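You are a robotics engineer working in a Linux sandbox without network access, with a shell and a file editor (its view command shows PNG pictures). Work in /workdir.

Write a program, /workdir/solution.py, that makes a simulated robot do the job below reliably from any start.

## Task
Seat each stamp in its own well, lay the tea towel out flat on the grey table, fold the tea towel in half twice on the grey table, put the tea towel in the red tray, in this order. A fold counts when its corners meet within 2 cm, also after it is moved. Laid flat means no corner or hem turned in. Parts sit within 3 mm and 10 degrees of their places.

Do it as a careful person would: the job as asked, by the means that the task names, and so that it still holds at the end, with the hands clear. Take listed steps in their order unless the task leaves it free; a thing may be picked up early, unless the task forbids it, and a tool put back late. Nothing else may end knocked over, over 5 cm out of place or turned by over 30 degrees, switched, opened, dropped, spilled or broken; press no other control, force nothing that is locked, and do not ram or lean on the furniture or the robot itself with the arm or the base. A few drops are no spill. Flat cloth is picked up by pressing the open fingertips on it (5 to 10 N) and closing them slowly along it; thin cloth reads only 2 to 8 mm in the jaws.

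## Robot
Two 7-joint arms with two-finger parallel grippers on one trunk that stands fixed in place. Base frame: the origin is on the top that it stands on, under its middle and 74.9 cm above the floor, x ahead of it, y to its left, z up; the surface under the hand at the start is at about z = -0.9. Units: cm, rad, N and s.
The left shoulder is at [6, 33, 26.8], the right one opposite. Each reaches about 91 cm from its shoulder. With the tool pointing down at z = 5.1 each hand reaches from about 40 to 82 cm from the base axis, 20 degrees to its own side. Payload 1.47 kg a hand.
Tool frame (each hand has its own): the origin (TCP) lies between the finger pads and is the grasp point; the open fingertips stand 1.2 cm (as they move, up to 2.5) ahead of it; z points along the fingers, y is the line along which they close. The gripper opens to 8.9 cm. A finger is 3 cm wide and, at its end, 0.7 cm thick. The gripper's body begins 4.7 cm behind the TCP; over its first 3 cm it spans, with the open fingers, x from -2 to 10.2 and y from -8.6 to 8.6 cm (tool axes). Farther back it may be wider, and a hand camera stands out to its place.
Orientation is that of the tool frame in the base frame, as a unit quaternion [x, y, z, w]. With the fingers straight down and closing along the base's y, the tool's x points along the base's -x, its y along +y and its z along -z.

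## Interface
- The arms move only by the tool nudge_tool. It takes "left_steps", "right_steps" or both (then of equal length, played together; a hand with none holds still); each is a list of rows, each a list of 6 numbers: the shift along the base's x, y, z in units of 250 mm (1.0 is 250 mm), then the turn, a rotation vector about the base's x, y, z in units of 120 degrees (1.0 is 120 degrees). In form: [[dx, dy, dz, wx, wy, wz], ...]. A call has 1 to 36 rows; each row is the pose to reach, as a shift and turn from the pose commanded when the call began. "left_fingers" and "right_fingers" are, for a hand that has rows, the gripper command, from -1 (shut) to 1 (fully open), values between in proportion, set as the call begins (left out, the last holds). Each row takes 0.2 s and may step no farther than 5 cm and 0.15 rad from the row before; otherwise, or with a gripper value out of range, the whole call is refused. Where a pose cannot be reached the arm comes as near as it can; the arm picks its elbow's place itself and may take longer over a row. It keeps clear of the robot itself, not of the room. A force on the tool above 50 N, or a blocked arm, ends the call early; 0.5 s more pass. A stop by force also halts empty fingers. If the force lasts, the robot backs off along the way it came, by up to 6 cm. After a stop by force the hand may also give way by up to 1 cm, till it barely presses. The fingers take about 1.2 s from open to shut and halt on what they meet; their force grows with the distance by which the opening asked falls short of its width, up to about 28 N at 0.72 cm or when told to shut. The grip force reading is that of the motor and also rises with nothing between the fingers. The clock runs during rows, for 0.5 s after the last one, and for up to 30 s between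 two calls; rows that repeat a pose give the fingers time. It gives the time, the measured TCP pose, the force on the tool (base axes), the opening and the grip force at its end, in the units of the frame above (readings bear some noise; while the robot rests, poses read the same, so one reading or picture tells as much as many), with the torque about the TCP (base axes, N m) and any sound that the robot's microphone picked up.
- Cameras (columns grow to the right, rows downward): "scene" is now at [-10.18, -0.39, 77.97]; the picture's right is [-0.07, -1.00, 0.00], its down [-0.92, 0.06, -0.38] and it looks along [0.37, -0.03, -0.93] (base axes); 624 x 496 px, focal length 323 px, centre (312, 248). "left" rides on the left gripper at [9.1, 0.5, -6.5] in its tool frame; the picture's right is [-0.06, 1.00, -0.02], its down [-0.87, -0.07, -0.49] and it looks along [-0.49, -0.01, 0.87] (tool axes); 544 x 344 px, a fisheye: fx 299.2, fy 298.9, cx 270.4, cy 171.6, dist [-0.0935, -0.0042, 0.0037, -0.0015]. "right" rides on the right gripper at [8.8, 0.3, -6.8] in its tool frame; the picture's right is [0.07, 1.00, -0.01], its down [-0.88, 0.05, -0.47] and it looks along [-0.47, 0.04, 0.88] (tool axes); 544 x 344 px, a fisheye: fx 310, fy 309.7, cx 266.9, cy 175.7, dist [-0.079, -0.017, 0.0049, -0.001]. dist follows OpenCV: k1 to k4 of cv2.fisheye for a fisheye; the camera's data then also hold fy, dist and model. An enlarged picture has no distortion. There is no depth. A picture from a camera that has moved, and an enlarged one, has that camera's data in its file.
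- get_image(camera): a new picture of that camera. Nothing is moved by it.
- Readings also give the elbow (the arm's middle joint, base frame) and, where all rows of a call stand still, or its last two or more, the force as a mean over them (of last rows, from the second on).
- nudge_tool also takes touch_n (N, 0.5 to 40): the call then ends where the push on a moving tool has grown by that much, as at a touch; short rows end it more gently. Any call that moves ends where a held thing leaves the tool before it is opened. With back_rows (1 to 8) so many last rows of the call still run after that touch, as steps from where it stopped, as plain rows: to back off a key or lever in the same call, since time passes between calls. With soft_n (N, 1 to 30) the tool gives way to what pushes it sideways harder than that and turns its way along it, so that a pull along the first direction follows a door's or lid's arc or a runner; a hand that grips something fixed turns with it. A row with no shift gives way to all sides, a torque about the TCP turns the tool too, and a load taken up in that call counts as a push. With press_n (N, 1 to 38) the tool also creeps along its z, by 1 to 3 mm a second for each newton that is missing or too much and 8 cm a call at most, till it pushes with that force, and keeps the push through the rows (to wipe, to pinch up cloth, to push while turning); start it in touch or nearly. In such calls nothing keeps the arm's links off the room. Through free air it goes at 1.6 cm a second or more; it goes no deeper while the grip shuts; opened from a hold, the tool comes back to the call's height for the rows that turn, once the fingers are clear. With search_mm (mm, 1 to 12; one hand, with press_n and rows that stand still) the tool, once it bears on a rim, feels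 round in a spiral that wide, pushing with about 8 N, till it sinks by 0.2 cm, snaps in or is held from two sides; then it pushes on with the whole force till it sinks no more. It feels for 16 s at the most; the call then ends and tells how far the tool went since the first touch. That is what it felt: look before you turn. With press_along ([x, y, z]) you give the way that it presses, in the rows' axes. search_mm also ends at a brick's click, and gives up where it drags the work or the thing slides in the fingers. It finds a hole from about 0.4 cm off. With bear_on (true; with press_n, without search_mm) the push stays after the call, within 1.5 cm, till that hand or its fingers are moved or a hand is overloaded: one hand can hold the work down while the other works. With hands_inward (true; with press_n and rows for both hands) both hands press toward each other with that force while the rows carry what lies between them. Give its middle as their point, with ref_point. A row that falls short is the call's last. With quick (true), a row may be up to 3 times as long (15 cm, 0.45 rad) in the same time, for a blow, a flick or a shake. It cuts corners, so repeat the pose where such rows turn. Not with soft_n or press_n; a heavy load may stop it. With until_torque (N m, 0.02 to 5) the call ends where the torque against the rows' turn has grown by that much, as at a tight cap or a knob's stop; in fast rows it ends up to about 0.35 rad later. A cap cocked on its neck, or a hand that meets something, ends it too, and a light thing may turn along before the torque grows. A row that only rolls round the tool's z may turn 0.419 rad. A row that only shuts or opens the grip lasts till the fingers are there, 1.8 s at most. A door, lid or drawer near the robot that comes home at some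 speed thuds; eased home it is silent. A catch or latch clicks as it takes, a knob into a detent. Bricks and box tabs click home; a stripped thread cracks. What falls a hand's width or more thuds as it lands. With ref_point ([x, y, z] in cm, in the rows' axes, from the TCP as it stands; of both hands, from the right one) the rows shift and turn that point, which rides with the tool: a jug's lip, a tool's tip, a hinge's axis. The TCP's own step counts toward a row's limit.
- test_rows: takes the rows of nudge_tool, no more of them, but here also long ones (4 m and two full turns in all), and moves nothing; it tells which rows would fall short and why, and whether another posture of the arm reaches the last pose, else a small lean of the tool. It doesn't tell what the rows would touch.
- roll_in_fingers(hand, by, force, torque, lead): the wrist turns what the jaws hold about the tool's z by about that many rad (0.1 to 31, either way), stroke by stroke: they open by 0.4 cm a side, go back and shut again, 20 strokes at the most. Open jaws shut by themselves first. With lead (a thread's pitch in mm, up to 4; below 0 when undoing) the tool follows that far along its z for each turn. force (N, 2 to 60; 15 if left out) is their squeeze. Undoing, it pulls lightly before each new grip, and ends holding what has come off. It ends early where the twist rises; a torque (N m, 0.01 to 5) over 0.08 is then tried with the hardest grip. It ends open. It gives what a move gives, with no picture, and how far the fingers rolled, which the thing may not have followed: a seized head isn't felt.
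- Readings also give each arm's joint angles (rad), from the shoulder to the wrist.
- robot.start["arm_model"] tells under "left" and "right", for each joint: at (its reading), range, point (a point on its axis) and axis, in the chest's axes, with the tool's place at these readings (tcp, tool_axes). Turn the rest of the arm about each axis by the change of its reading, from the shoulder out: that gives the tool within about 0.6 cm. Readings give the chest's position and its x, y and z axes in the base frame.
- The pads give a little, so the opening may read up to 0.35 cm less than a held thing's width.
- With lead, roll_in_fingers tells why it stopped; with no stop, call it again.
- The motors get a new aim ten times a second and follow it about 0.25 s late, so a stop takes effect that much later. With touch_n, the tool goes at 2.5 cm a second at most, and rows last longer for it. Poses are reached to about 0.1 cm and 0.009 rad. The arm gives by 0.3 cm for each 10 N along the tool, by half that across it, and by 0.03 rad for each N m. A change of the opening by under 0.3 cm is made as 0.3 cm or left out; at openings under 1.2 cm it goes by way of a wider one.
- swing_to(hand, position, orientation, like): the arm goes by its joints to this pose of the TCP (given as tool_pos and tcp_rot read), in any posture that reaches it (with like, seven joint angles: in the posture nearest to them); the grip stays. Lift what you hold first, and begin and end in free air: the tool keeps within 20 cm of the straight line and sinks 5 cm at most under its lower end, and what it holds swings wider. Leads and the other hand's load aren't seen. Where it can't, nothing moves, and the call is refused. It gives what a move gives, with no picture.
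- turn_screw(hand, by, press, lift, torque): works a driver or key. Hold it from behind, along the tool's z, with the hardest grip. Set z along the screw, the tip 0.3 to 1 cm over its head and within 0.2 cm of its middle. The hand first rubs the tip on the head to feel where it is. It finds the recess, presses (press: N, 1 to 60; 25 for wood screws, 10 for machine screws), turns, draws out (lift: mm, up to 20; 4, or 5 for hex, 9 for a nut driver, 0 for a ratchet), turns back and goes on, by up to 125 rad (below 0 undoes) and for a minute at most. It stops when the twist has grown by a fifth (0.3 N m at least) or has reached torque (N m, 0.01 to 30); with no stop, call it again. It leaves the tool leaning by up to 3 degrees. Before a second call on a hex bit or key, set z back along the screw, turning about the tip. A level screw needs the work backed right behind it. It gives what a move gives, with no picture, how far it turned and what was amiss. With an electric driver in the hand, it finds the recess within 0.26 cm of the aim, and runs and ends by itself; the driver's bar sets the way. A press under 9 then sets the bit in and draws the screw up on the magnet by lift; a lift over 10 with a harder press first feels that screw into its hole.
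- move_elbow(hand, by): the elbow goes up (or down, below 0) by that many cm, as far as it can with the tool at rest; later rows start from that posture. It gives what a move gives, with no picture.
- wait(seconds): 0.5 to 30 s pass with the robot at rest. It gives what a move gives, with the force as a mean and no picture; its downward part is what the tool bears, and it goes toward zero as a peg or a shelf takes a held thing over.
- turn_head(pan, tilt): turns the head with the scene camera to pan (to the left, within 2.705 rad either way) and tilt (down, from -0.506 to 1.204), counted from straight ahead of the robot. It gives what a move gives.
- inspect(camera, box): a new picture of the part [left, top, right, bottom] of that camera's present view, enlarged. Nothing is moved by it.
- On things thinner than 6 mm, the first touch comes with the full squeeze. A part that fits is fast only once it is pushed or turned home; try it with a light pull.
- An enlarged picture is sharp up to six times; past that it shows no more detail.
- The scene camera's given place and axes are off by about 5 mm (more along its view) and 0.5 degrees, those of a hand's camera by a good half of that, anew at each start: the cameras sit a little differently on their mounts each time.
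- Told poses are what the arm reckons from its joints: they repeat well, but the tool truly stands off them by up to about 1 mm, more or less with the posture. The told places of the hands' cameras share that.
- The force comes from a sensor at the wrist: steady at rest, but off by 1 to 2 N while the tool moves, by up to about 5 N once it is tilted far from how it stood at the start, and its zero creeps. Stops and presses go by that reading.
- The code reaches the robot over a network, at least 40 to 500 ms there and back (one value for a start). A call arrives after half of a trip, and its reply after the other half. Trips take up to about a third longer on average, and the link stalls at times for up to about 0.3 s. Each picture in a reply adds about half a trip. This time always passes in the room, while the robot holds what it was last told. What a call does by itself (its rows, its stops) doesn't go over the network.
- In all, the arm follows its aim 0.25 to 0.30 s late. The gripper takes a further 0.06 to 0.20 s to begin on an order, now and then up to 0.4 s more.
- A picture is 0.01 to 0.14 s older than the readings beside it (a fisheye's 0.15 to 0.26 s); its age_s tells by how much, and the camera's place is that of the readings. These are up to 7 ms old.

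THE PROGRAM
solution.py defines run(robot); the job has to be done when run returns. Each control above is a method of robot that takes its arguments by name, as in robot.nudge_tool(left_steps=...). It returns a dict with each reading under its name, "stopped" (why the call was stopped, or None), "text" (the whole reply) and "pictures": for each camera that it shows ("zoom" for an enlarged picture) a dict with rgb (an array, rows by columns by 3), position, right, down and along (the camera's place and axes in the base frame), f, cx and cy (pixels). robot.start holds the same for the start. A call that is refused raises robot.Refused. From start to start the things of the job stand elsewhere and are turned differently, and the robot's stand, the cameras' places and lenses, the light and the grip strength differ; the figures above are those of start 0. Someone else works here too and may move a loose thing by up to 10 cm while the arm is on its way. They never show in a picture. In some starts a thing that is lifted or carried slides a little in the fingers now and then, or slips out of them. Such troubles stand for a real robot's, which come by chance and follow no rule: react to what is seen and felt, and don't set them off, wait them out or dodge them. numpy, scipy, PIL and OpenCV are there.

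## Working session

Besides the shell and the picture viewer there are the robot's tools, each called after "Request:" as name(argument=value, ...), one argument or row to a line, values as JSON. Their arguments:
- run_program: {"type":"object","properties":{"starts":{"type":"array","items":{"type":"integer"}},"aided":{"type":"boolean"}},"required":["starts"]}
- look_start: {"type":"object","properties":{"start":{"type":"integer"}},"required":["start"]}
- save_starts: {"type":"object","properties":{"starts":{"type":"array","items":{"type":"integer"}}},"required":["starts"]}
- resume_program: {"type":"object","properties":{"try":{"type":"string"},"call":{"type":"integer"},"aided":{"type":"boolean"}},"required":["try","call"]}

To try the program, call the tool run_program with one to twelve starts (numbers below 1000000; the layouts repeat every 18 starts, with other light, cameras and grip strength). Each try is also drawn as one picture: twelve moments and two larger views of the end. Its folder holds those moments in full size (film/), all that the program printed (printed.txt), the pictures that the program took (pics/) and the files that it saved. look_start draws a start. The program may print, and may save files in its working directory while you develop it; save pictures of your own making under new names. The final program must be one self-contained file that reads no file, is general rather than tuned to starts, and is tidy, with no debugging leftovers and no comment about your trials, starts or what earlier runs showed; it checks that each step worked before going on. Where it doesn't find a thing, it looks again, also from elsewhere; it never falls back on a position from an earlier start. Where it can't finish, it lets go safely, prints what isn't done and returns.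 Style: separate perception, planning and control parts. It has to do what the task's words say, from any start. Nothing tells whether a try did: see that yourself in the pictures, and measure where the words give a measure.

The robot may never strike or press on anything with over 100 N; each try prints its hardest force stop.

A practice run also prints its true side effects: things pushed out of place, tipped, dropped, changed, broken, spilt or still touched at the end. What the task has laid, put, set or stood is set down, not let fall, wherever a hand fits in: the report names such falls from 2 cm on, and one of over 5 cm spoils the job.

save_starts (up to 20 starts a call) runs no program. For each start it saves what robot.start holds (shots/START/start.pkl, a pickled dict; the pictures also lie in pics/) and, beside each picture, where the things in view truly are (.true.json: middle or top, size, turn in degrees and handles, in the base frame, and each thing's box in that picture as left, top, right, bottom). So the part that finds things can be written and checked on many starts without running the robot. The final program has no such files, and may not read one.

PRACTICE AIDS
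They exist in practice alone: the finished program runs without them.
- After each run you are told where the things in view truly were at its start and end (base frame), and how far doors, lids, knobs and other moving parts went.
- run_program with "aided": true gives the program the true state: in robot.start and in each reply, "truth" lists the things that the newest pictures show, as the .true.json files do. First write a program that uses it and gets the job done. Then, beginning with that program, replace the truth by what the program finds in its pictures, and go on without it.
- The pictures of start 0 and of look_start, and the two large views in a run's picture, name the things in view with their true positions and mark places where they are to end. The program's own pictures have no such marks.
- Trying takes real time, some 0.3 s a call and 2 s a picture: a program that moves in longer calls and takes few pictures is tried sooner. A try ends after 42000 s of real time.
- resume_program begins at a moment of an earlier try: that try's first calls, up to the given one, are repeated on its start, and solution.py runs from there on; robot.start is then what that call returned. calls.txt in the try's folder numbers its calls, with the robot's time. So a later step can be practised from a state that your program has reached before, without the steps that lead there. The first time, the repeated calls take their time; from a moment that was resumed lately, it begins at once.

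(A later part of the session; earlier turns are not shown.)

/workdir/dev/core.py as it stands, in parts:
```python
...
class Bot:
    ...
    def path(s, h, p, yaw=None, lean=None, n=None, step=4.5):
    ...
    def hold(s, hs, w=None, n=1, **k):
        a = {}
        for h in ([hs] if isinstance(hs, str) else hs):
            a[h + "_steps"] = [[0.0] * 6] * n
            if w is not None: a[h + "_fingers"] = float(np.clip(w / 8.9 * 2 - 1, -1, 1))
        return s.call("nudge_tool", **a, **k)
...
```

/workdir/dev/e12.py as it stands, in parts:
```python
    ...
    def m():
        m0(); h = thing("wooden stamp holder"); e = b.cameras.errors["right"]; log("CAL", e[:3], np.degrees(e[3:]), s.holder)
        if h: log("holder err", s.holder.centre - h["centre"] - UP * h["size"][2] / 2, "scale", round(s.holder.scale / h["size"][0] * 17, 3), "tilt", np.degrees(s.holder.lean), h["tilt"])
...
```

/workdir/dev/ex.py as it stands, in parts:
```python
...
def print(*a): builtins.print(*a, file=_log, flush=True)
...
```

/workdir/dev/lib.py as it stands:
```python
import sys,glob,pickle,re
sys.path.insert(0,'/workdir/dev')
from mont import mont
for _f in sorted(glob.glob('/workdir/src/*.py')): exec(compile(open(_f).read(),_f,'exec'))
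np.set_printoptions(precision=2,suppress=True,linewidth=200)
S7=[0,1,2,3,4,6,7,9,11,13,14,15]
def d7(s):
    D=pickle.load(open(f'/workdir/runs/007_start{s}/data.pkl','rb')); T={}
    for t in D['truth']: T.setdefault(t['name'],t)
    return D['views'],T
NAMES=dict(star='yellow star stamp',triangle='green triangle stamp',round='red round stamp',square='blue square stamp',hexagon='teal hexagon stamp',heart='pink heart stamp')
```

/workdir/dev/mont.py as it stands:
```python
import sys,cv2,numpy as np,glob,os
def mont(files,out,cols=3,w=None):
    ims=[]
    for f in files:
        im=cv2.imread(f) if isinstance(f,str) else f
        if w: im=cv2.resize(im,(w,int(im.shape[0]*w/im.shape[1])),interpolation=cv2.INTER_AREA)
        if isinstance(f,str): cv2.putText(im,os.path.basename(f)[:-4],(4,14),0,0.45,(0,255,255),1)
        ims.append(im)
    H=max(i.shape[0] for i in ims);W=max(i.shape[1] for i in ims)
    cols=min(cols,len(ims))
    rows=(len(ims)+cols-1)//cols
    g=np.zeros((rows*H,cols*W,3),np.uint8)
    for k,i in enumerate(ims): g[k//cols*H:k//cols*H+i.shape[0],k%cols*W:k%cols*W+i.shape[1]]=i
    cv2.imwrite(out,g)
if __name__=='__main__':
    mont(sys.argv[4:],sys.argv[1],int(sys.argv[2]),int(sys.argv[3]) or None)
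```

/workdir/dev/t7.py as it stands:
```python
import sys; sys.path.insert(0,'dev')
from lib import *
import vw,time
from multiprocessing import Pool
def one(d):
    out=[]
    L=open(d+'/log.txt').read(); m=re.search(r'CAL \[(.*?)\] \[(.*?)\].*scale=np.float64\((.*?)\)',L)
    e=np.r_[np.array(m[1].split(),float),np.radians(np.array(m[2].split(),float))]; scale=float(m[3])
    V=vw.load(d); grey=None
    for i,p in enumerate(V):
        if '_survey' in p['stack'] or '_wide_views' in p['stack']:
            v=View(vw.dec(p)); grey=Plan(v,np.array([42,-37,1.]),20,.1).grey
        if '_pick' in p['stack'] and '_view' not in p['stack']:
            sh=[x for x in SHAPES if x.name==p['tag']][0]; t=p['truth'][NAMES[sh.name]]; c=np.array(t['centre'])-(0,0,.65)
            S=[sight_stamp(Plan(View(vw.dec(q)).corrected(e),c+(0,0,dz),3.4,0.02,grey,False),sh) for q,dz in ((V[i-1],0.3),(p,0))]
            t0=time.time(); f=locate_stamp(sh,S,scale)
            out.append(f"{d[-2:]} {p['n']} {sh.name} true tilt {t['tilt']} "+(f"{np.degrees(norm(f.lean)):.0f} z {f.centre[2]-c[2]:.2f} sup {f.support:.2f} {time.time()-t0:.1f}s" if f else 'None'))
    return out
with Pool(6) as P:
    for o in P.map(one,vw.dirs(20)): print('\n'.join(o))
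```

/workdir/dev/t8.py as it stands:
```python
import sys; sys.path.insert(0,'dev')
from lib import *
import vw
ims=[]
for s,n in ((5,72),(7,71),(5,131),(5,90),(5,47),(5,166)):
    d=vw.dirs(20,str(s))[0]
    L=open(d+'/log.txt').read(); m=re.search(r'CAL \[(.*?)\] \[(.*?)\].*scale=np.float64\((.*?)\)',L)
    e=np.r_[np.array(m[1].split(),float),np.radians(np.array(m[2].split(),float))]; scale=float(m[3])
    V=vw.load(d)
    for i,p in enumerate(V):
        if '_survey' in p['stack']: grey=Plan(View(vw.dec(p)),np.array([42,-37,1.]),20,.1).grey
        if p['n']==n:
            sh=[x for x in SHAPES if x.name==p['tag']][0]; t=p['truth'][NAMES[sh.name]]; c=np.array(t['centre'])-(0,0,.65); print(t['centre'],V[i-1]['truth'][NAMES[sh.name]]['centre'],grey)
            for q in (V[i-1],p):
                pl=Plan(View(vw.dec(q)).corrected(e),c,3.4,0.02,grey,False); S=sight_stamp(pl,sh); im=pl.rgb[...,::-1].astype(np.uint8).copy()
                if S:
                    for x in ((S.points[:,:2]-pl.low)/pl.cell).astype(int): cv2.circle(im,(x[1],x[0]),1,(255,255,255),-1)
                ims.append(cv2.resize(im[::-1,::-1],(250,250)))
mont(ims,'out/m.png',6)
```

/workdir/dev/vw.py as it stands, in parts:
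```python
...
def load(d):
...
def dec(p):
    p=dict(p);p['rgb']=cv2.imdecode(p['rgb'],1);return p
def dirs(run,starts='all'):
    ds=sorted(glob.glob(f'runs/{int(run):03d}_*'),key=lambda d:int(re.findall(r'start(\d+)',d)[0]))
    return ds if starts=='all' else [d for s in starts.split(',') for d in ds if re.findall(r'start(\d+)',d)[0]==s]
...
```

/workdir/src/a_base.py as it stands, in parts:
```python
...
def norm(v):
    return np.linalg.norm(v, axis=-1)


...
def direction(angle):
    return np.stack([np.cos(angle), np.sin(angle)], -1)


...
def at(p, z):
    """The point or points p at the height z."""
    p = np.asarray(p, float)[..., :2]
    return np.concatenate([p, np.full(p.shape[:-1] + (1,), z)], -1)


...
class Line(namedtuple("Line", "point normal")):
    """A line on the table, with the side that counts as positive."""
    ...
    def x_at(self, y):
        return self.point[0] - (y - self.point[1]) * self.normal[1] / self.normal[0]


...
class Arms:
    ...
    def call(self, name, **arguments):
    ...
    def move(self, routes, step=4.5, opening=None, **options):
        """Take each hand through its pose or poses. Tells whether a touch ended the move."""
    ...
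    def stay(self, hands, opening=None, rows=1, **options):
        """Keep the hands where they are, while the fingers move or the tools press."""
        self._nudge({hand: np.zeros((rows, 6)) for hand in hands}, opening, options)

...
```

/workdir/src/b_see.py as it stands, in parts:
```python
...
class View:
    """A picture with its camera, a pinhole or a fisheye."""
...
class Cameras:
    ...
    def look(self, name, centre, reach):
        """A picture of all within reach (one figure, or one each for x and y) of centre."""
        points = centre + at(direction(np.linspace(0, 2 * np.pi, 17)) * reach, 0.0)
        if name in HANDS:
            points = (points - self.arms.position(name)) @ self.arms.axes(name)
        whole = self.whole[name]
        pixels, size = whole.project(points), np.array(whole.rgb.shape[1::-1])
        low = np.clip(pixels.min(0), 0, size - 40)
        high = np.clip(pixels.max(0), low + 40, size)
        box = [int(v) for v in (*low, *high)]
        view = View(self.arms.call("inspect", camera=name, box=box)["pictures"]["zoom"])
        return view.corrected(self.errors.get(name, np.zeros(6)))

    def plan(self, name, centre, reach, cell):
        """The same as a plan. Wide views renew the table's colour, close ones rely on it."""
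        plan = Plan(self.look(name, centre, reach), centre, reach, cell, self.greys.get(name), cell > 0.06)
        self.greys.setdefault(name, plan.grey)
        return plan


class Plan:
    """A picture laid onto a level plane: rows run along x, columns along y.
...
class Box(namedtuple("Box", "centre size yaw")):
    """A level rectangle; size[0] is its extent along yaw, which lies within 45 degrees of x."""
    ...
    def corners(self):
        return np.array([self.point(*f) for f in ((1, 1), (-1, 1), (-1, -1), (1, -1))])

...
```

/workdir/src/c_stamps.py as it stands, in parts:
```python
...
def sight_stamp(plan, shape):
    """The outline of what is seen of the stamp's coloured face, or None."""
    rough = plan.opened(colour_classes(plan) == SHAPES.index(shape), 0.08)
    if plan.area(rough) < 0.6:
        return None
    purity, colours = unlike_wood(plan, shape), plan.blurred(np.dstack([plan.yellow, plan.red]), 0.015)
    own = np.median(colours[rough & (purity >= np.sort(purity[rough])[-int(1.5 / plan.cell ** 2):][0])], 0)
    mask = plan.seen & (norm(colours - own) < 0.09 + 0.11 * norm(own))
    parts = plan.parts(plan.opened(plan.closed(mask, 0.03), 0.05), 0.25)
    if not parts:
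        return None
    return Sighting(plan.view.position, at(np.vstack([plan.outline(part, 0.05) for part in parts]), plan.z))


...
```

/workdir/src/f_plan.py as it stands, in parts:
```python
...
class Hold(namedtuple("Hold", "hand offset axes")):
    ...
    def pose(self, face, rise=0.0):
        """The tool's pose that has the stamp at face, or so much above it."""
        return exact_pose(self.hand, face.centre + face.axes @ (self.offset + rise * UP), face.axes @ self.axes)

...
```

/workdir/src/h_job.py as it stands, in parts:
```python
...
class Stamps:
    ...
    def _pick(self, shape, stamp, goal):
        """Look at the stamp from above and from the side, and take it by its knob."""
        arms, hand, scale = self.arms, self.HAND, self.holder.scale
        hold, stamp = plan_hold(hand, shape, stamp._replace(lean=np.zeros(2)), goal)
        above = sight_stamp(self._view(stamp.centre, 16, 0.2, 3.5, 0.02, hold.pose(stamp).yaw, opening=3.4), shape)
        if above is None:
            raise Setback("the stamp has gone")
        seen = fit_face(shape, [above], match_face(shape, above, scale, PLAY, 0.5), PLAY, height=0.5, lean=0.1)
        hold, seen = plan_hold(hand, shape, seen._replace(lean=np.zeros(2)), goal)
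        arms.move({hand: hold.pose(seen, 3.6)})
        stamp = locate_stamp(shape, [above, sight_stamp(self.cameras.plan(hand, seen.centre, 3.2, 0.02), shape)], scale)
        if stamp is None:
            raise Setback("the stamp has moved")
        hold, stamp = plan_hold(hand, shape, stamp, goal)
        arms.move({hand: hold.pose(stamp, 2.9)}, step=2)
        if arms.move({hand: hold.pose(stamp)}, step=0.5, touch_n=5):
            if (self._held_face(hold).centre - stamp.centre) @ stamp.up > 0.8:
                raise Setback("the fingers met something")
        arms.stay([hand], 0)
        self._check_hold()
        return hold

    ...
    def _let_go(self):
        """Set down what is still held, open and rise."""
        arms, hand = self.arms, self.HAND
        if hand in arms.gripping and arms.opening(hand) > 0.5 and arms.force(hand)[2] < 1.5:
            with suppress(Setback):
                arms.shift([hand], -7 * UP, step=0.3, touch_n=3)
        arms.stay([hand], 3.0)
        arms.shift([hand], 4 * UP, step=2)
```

View /workdir/out/m.png

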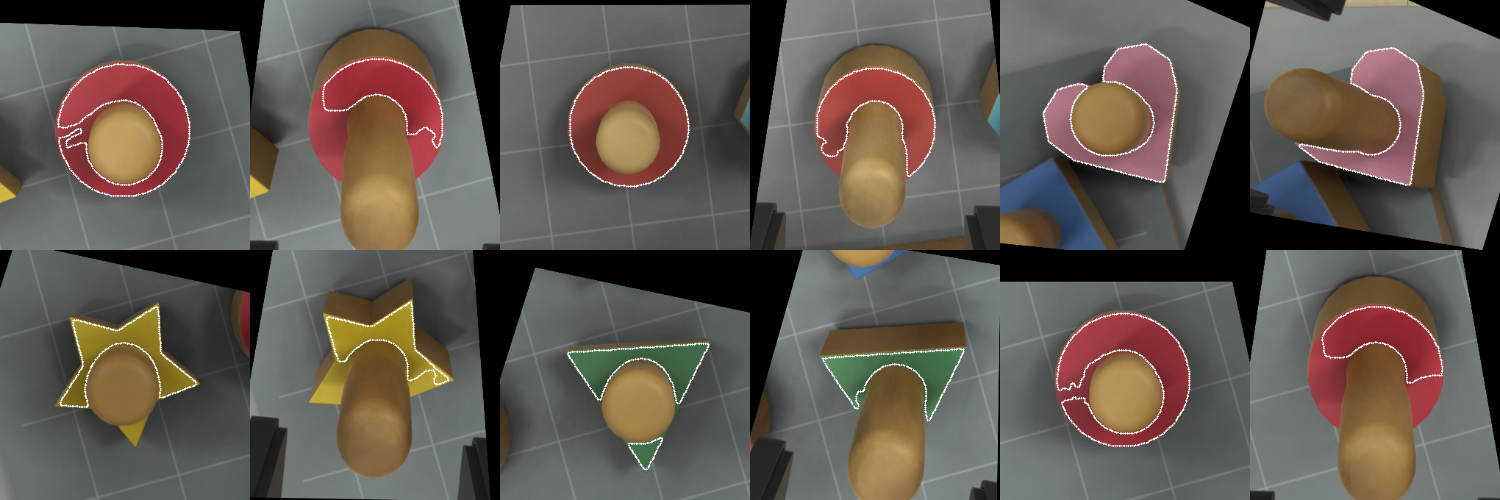

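```bash
cd /workdir && python3 - <<'E'
p='/workdir/src/c_stamps.py'; s=open(p).read()
s=s.replace('''    mask = plan.seen & (norm(colours - own) < 0.09 + 0.11 * norm(own))
''','''    mask = plan.seen & np.any([norm(colours - gloss * own) < (0.09 + 0.11 * norm(own)) * gloss ** 2
                               for gloss in (1.0, 0.85, 0.72)], 0)
''')
open(p,'w').write(s)
p='/workdir/src/h_job.py'; s=open(p).read()
s=s.replace("arms.move({hand: hold.pose(stamp, 2.9)}, step=2)","arms.move({hand: hold.pose(stamp, 2.9)}, step=2, opening=2.9)").replace("arms.stay([hand], 3.0)","arms.stay([hand], 2.8)")
open(p,'w').write(s)
E
python3 dev/t7.py | awk '{printf "%s | ", $0; if (NR%3==0) print ""}'; python3 dev/t8.py >/dev/null
```

```text
t0 33 triangle true tilt 0 0 z 0.02 sup 0.56 0.9s | t0 55 star true tilt 0 0 z 0.08 sup 0.67 0.5s | t0 73 round true tilt 0 0 z 0.12 sup 0.83 0.7s | 
t0 91 hexagon true tilt 12 13 z 0.16 sup 0.78 0.8s | t0 110 square true tilt 0 0 z 0.26 sup 0.82 0.5s | t0 131 heart true tilt 0 0 z 0.05 sup 0.82 0.5s | 
t4 33 triangle true tilt 0 0 z -0.04 sup 0.52 0.5s | t4 55 round true tilt 0 0 z -0.09 sup 0.84 0.9s | t4 73 star true tilt 13 12 z 0.04 sup 0.68 0.6s | 
t4 94 hexagon true tilt 0 0 z -0.06 sup 0.79 0.6s | t4 112 square true tilt 0 0 z 0.02 sup 0.79 1.9s | t4 130 heart true tilt 0 0 z 0.08 sup 0.79 0.2s | 
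t5 47 triangle true tilt 0 0 z 0.31 sup 0.47 1.8s | t5 72 round true tilt 0 None | t5 90 star true tilt 0 0 z -0.25 sup 0.47 0.9s | 
t5 113 hexagon true tilt 0 0 z 0.03 sup 0.83 0.3s | t5 131 heart true tilt 0 None | t5 143 square true tilt 0 0 z 0.02 sup 0.71 0.3s | 
t5 166 round true tilt 0 0 z -0.34 sup 0.65 0.3s | t5 185 heart true tilt 0 0 z -0.16 sup 0.79 0.2s | t7 33 triangle true tilt 0 0 z -0.01 sup 0.58 0.9s | 
t7 52 star true tilt 0 0 z 0.02 sup 0.67 0.3s | t7 71 round true tilt 0 None | t7 90 hexagon true tilt 0 0 z 0.09 sup 0.83 0.6s | 
t7 109 heart true tilt 0 0 z -0.01 sup 0.82 0.8s | t7 127 square true tilt 0 0 z -0.05 sup 0.83 0.6s | t9 33 triangle true tilt 0 0 z 0.23 sup 0.66 0.4s | 
t9 51 round true tilt 0 0 z 0.26 sup 0.85 1.0s | t9 69 star true tilt 0 0 z 0.18 sup 0.68 0.4s | t9 88 hexagon true tilt 16 17 z 0.18 sup 0.75 0.9s | 
t9 106 square true tilt 0 0 z 0.25 sup 0.84 0.5s | t9 125 heart true tilt 0 0 z 0.36 sup 0.82 0.6s | 14 33 triangle true tilt 20 16 z 0.19 sup 0.57 1.3s | 
14 55 star true tilt 0 0 z 0.03 sup 0.67 0.4s | 14 77 round true tilt 0 0 z 0.06 sup 0.84 1.4s | 14 99 hexagon true tilt 14 14 z -0.03 sup 0.69 1.0s | 
14 122 heart true tilt 0 0 z -0.04 sup 0.79 0.7s | 14 141 square true tilt 0 0 z 0.06 sup 0.81 0.1s | 
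```

View /workdir/out/m.png

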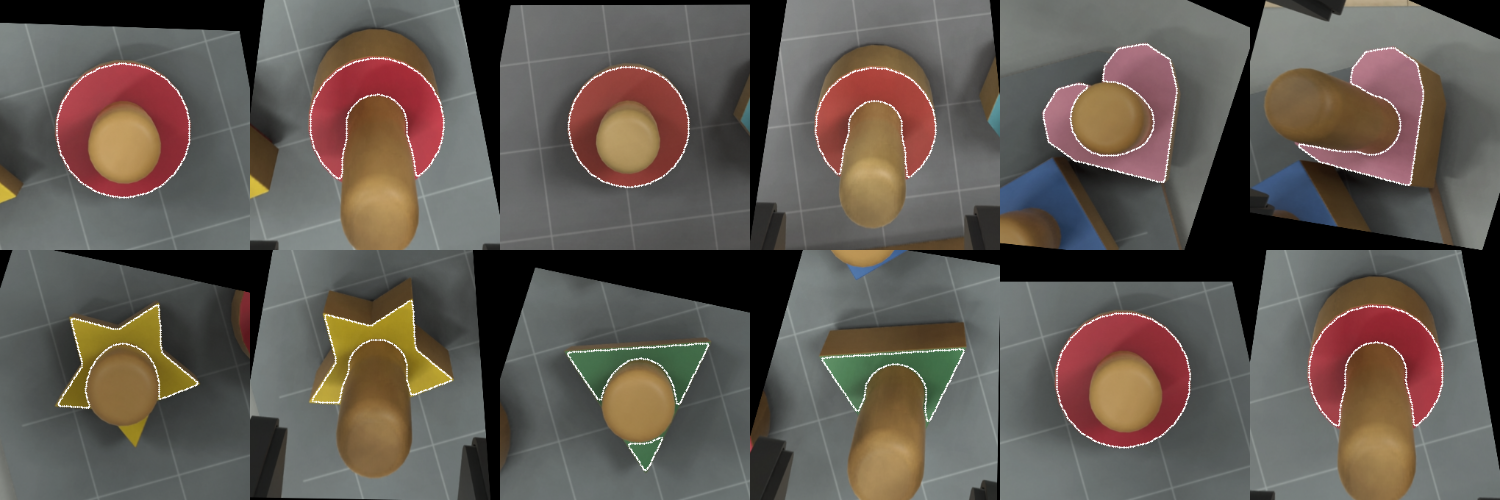

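```bash
cd /workdir && python3 - <<'E'
p='/workdir/src/b_see.py'; s=open(p).read()
s=s.replace('''        points = centre + at(direction(np.linspace(0, 2 * np.pi, 17)) * reach, 0.0)
''','''        self.arms.call("wait", seconds=0.5)       # pictures lag, so the arm must have settled
        points = centre + at(direction(np.linspace(0, 2 * np.pi, 17)) * reach, 0.0)
''')
open(p,'w').write(s)
E
python3 dev/vw.py 11 2,9 'scene' 6 250 0:12
```

```text
22
```

View /workdir/out/m.png

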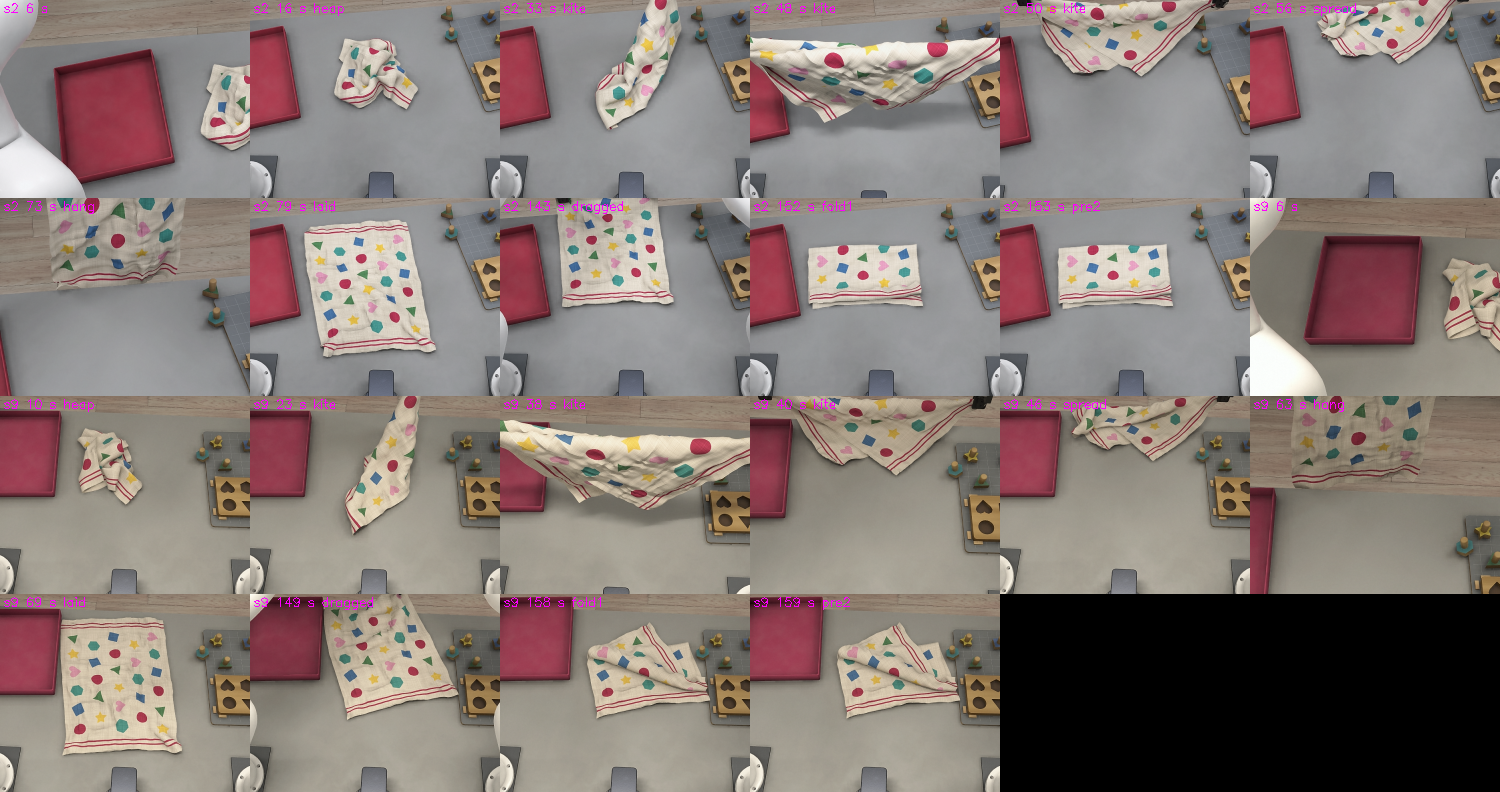

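```bash
cd /workdir && cat > dev/t9.py <<'E'
import sys; sys.path.insert(0,'dev')
from lib import *
import json
for s in list(range(21))+[36,37,38]:
    T={}
    for f in glob.glob(f'shots/{s}/pics/*.true.json'):
        J=json.load(open(f)); J=J if isinstance(J,list) else J.get('things',J)
        for t in J: T[(t['name'],'top' in t)]=t
    tr=T[('red tray',False)]; tt=T.get(('red tray',True)); b=T.get(('grey project board',False)); t=T[('grey table',True)]; h=T.get(('wooden stamp holder',False))
    ang=np.radians(t['yaw']+90); far=Line(np.array(t['top'][:2])+39*direction(ang),-direction(ang))
    yb=Box(np.array(b['centre'][:2]),np.array(b['size'][1::-1]),np.radians(b['yaw']-90)).corners()[:,1].max() if b else np.nan
    B=Box(np.array(tr['centre'][:2]),np.array(tr['size'][:2]),np.radians(tr['yaw']))
    print(s,tr['centre'][:2],tr['size'],tr['yaw'],tt and tt['size'],'| tray y %.0f..%.0f xmax %.0f'%(B.corners()[:,1].min(),B.corners()[:,1].max(),B.corners()[:,0].max()),'far %.0f %.0f %.0f'%(far.x_at(-20),far.x_at(0),far.x_at(40)),'yb %.0f'%yb,'left end %.0f'%(t['top'][1]+64), T[('tea towel',False)].get('size'))
print(T[('tea towel',False)])
E
python3 dev/t9.py; python3 dev/vw.py 17 all '.' 6 250
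```

```text
0 [43.3, 22.5] [22.4, 29.2, 2.8] 104.0 [21.4, 28.2] | tray y 8..37 xmax 60 far 60 61 63 yb -25 left end 61 None
1 [38.5, 32.2] [24.5, 27.6, 2.8] 90.0 [23.4, 26.7] | tray y 20..44 xmax 52 far 59 59 59 yb -25 left end 61 None
2 [35.9, 33.0] [22.6, 29.3, 2.8] 105.0 [21.7, 28.2] | tray y 18..48 xmax 53 far 63 61 56 yb -20 left end 64 None
3 [36.5, 29.9] [22.9, 27.0, 3.0] 94.0 [21.9, 26.0] | tray y 18..42 xmax 51 far 57 56 56 yb -28 left end 59 None
4 [41.0, 23.9] [21.5, 30.0, 3.1] 93.0 [20.6, 29.0] | tray y 12..35 xmax 57 far 60 62 64 yb -26 left end 62 None
5 [38.6, 23.5] [22.2, 30.7, 3.0] 77.0 [21.3, 29.6] | tray y 9..38 xmax 56 far 57 57 57 yb -27 left end 58 None
6 [41.6, 27.7] [24.9, 30.4, 2.8] 102.0 [23.8, 29.3] | tray y 12..43 xmax 59 far 60 61 63 yb -25 left end 64 None
7 [39.9, 23.5] [24.0, 28.1, 2.8] 76.0 [23.0, 27.2] | tray y 8..39 xmax 56 far 60 59 57 yb -26 left end 60 None
8 [42.2, 23.5] [24.6, 28.6, 2.8] 77.0 [23.5, 27.6] | tray y 8..39 xmax 59 far 60 61 63 yb -31 left end 58 None
9 [42.4, 31.9] [22.7, 27.5, 2.8] 93.0 [21.8, 26.5] | tray y 20..44 xmax 57 far 58 58 58 yb -21 left end 67 None
23Traceback (most recent call last):
  File "/workdir/dev/t9.py", line 9, in <module>
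    tr=T[('red tray',False)]; tt=T.get(('red tray',True)); b=T.get(('grey project board',False)); t=T[('grey table',True)]; h=T.get(('wooden stamp holder',False))
       ~^^^^^^^^^^^^^^^^^^^^
KeyError: ('red tray', False)
```

View /workdir/out/m.png

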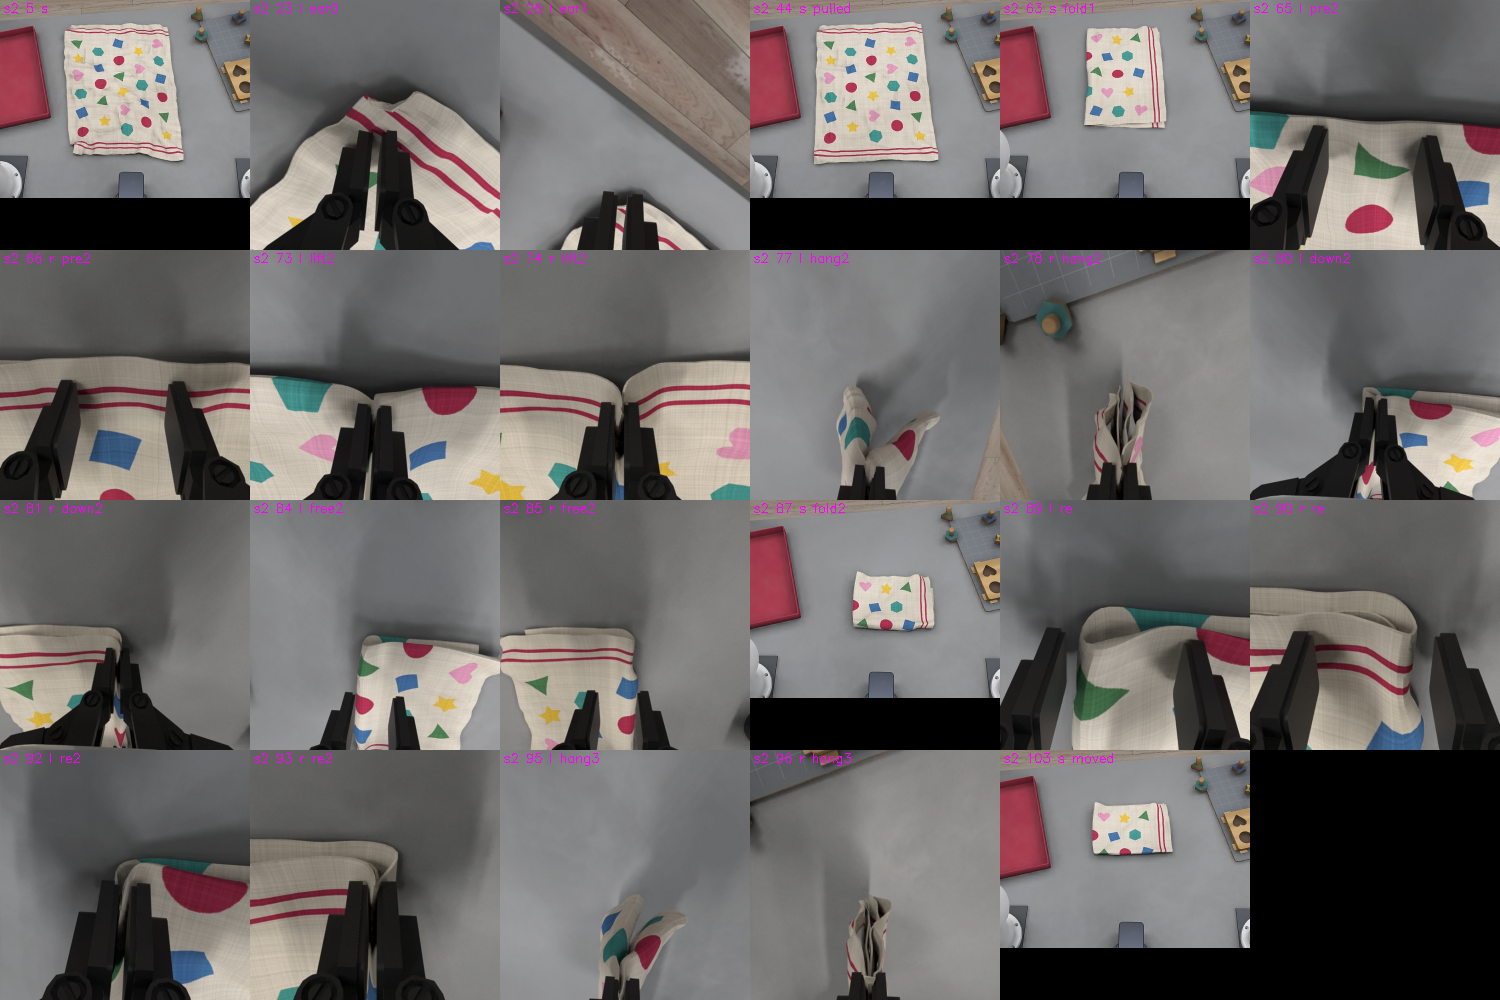

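```bash
cd /workdir
ls runs/020_start9/film | head -20; cat > dev/t9.py <<'E'
import sys; sys.path.insert(0,'dev')
from lib import *
import vw
ims=[]
for run,s in ((19,'3'),(20,'9')):
    V=vw.load(vw.dirs(run,s)[0])
    for p in V[:3]:
        pl=Plan(View(vw.dec(p)),np.array([15,0,-.6]),20,0.1); im=pl.rgb[::-1,::-1,::-1].astype(np.uint8).copy()
        for x in (0,5,10,15): cv2.line(im,(0,int((35-x)*10)),(400,int((35-x)*10)),(0,0,255),1)
        ims.append(im)
mont(ims,'out/m.png',3)
E
python3 dev/t9.py
```

```text
00_0s.png
01_11s.png
02_29s.png
03_47s.png
04_66s.png
05_86s.png
06_110s.png
07_132s.png
08_156s.png
09_187s.png
10_223s.png
11_254s.png
```

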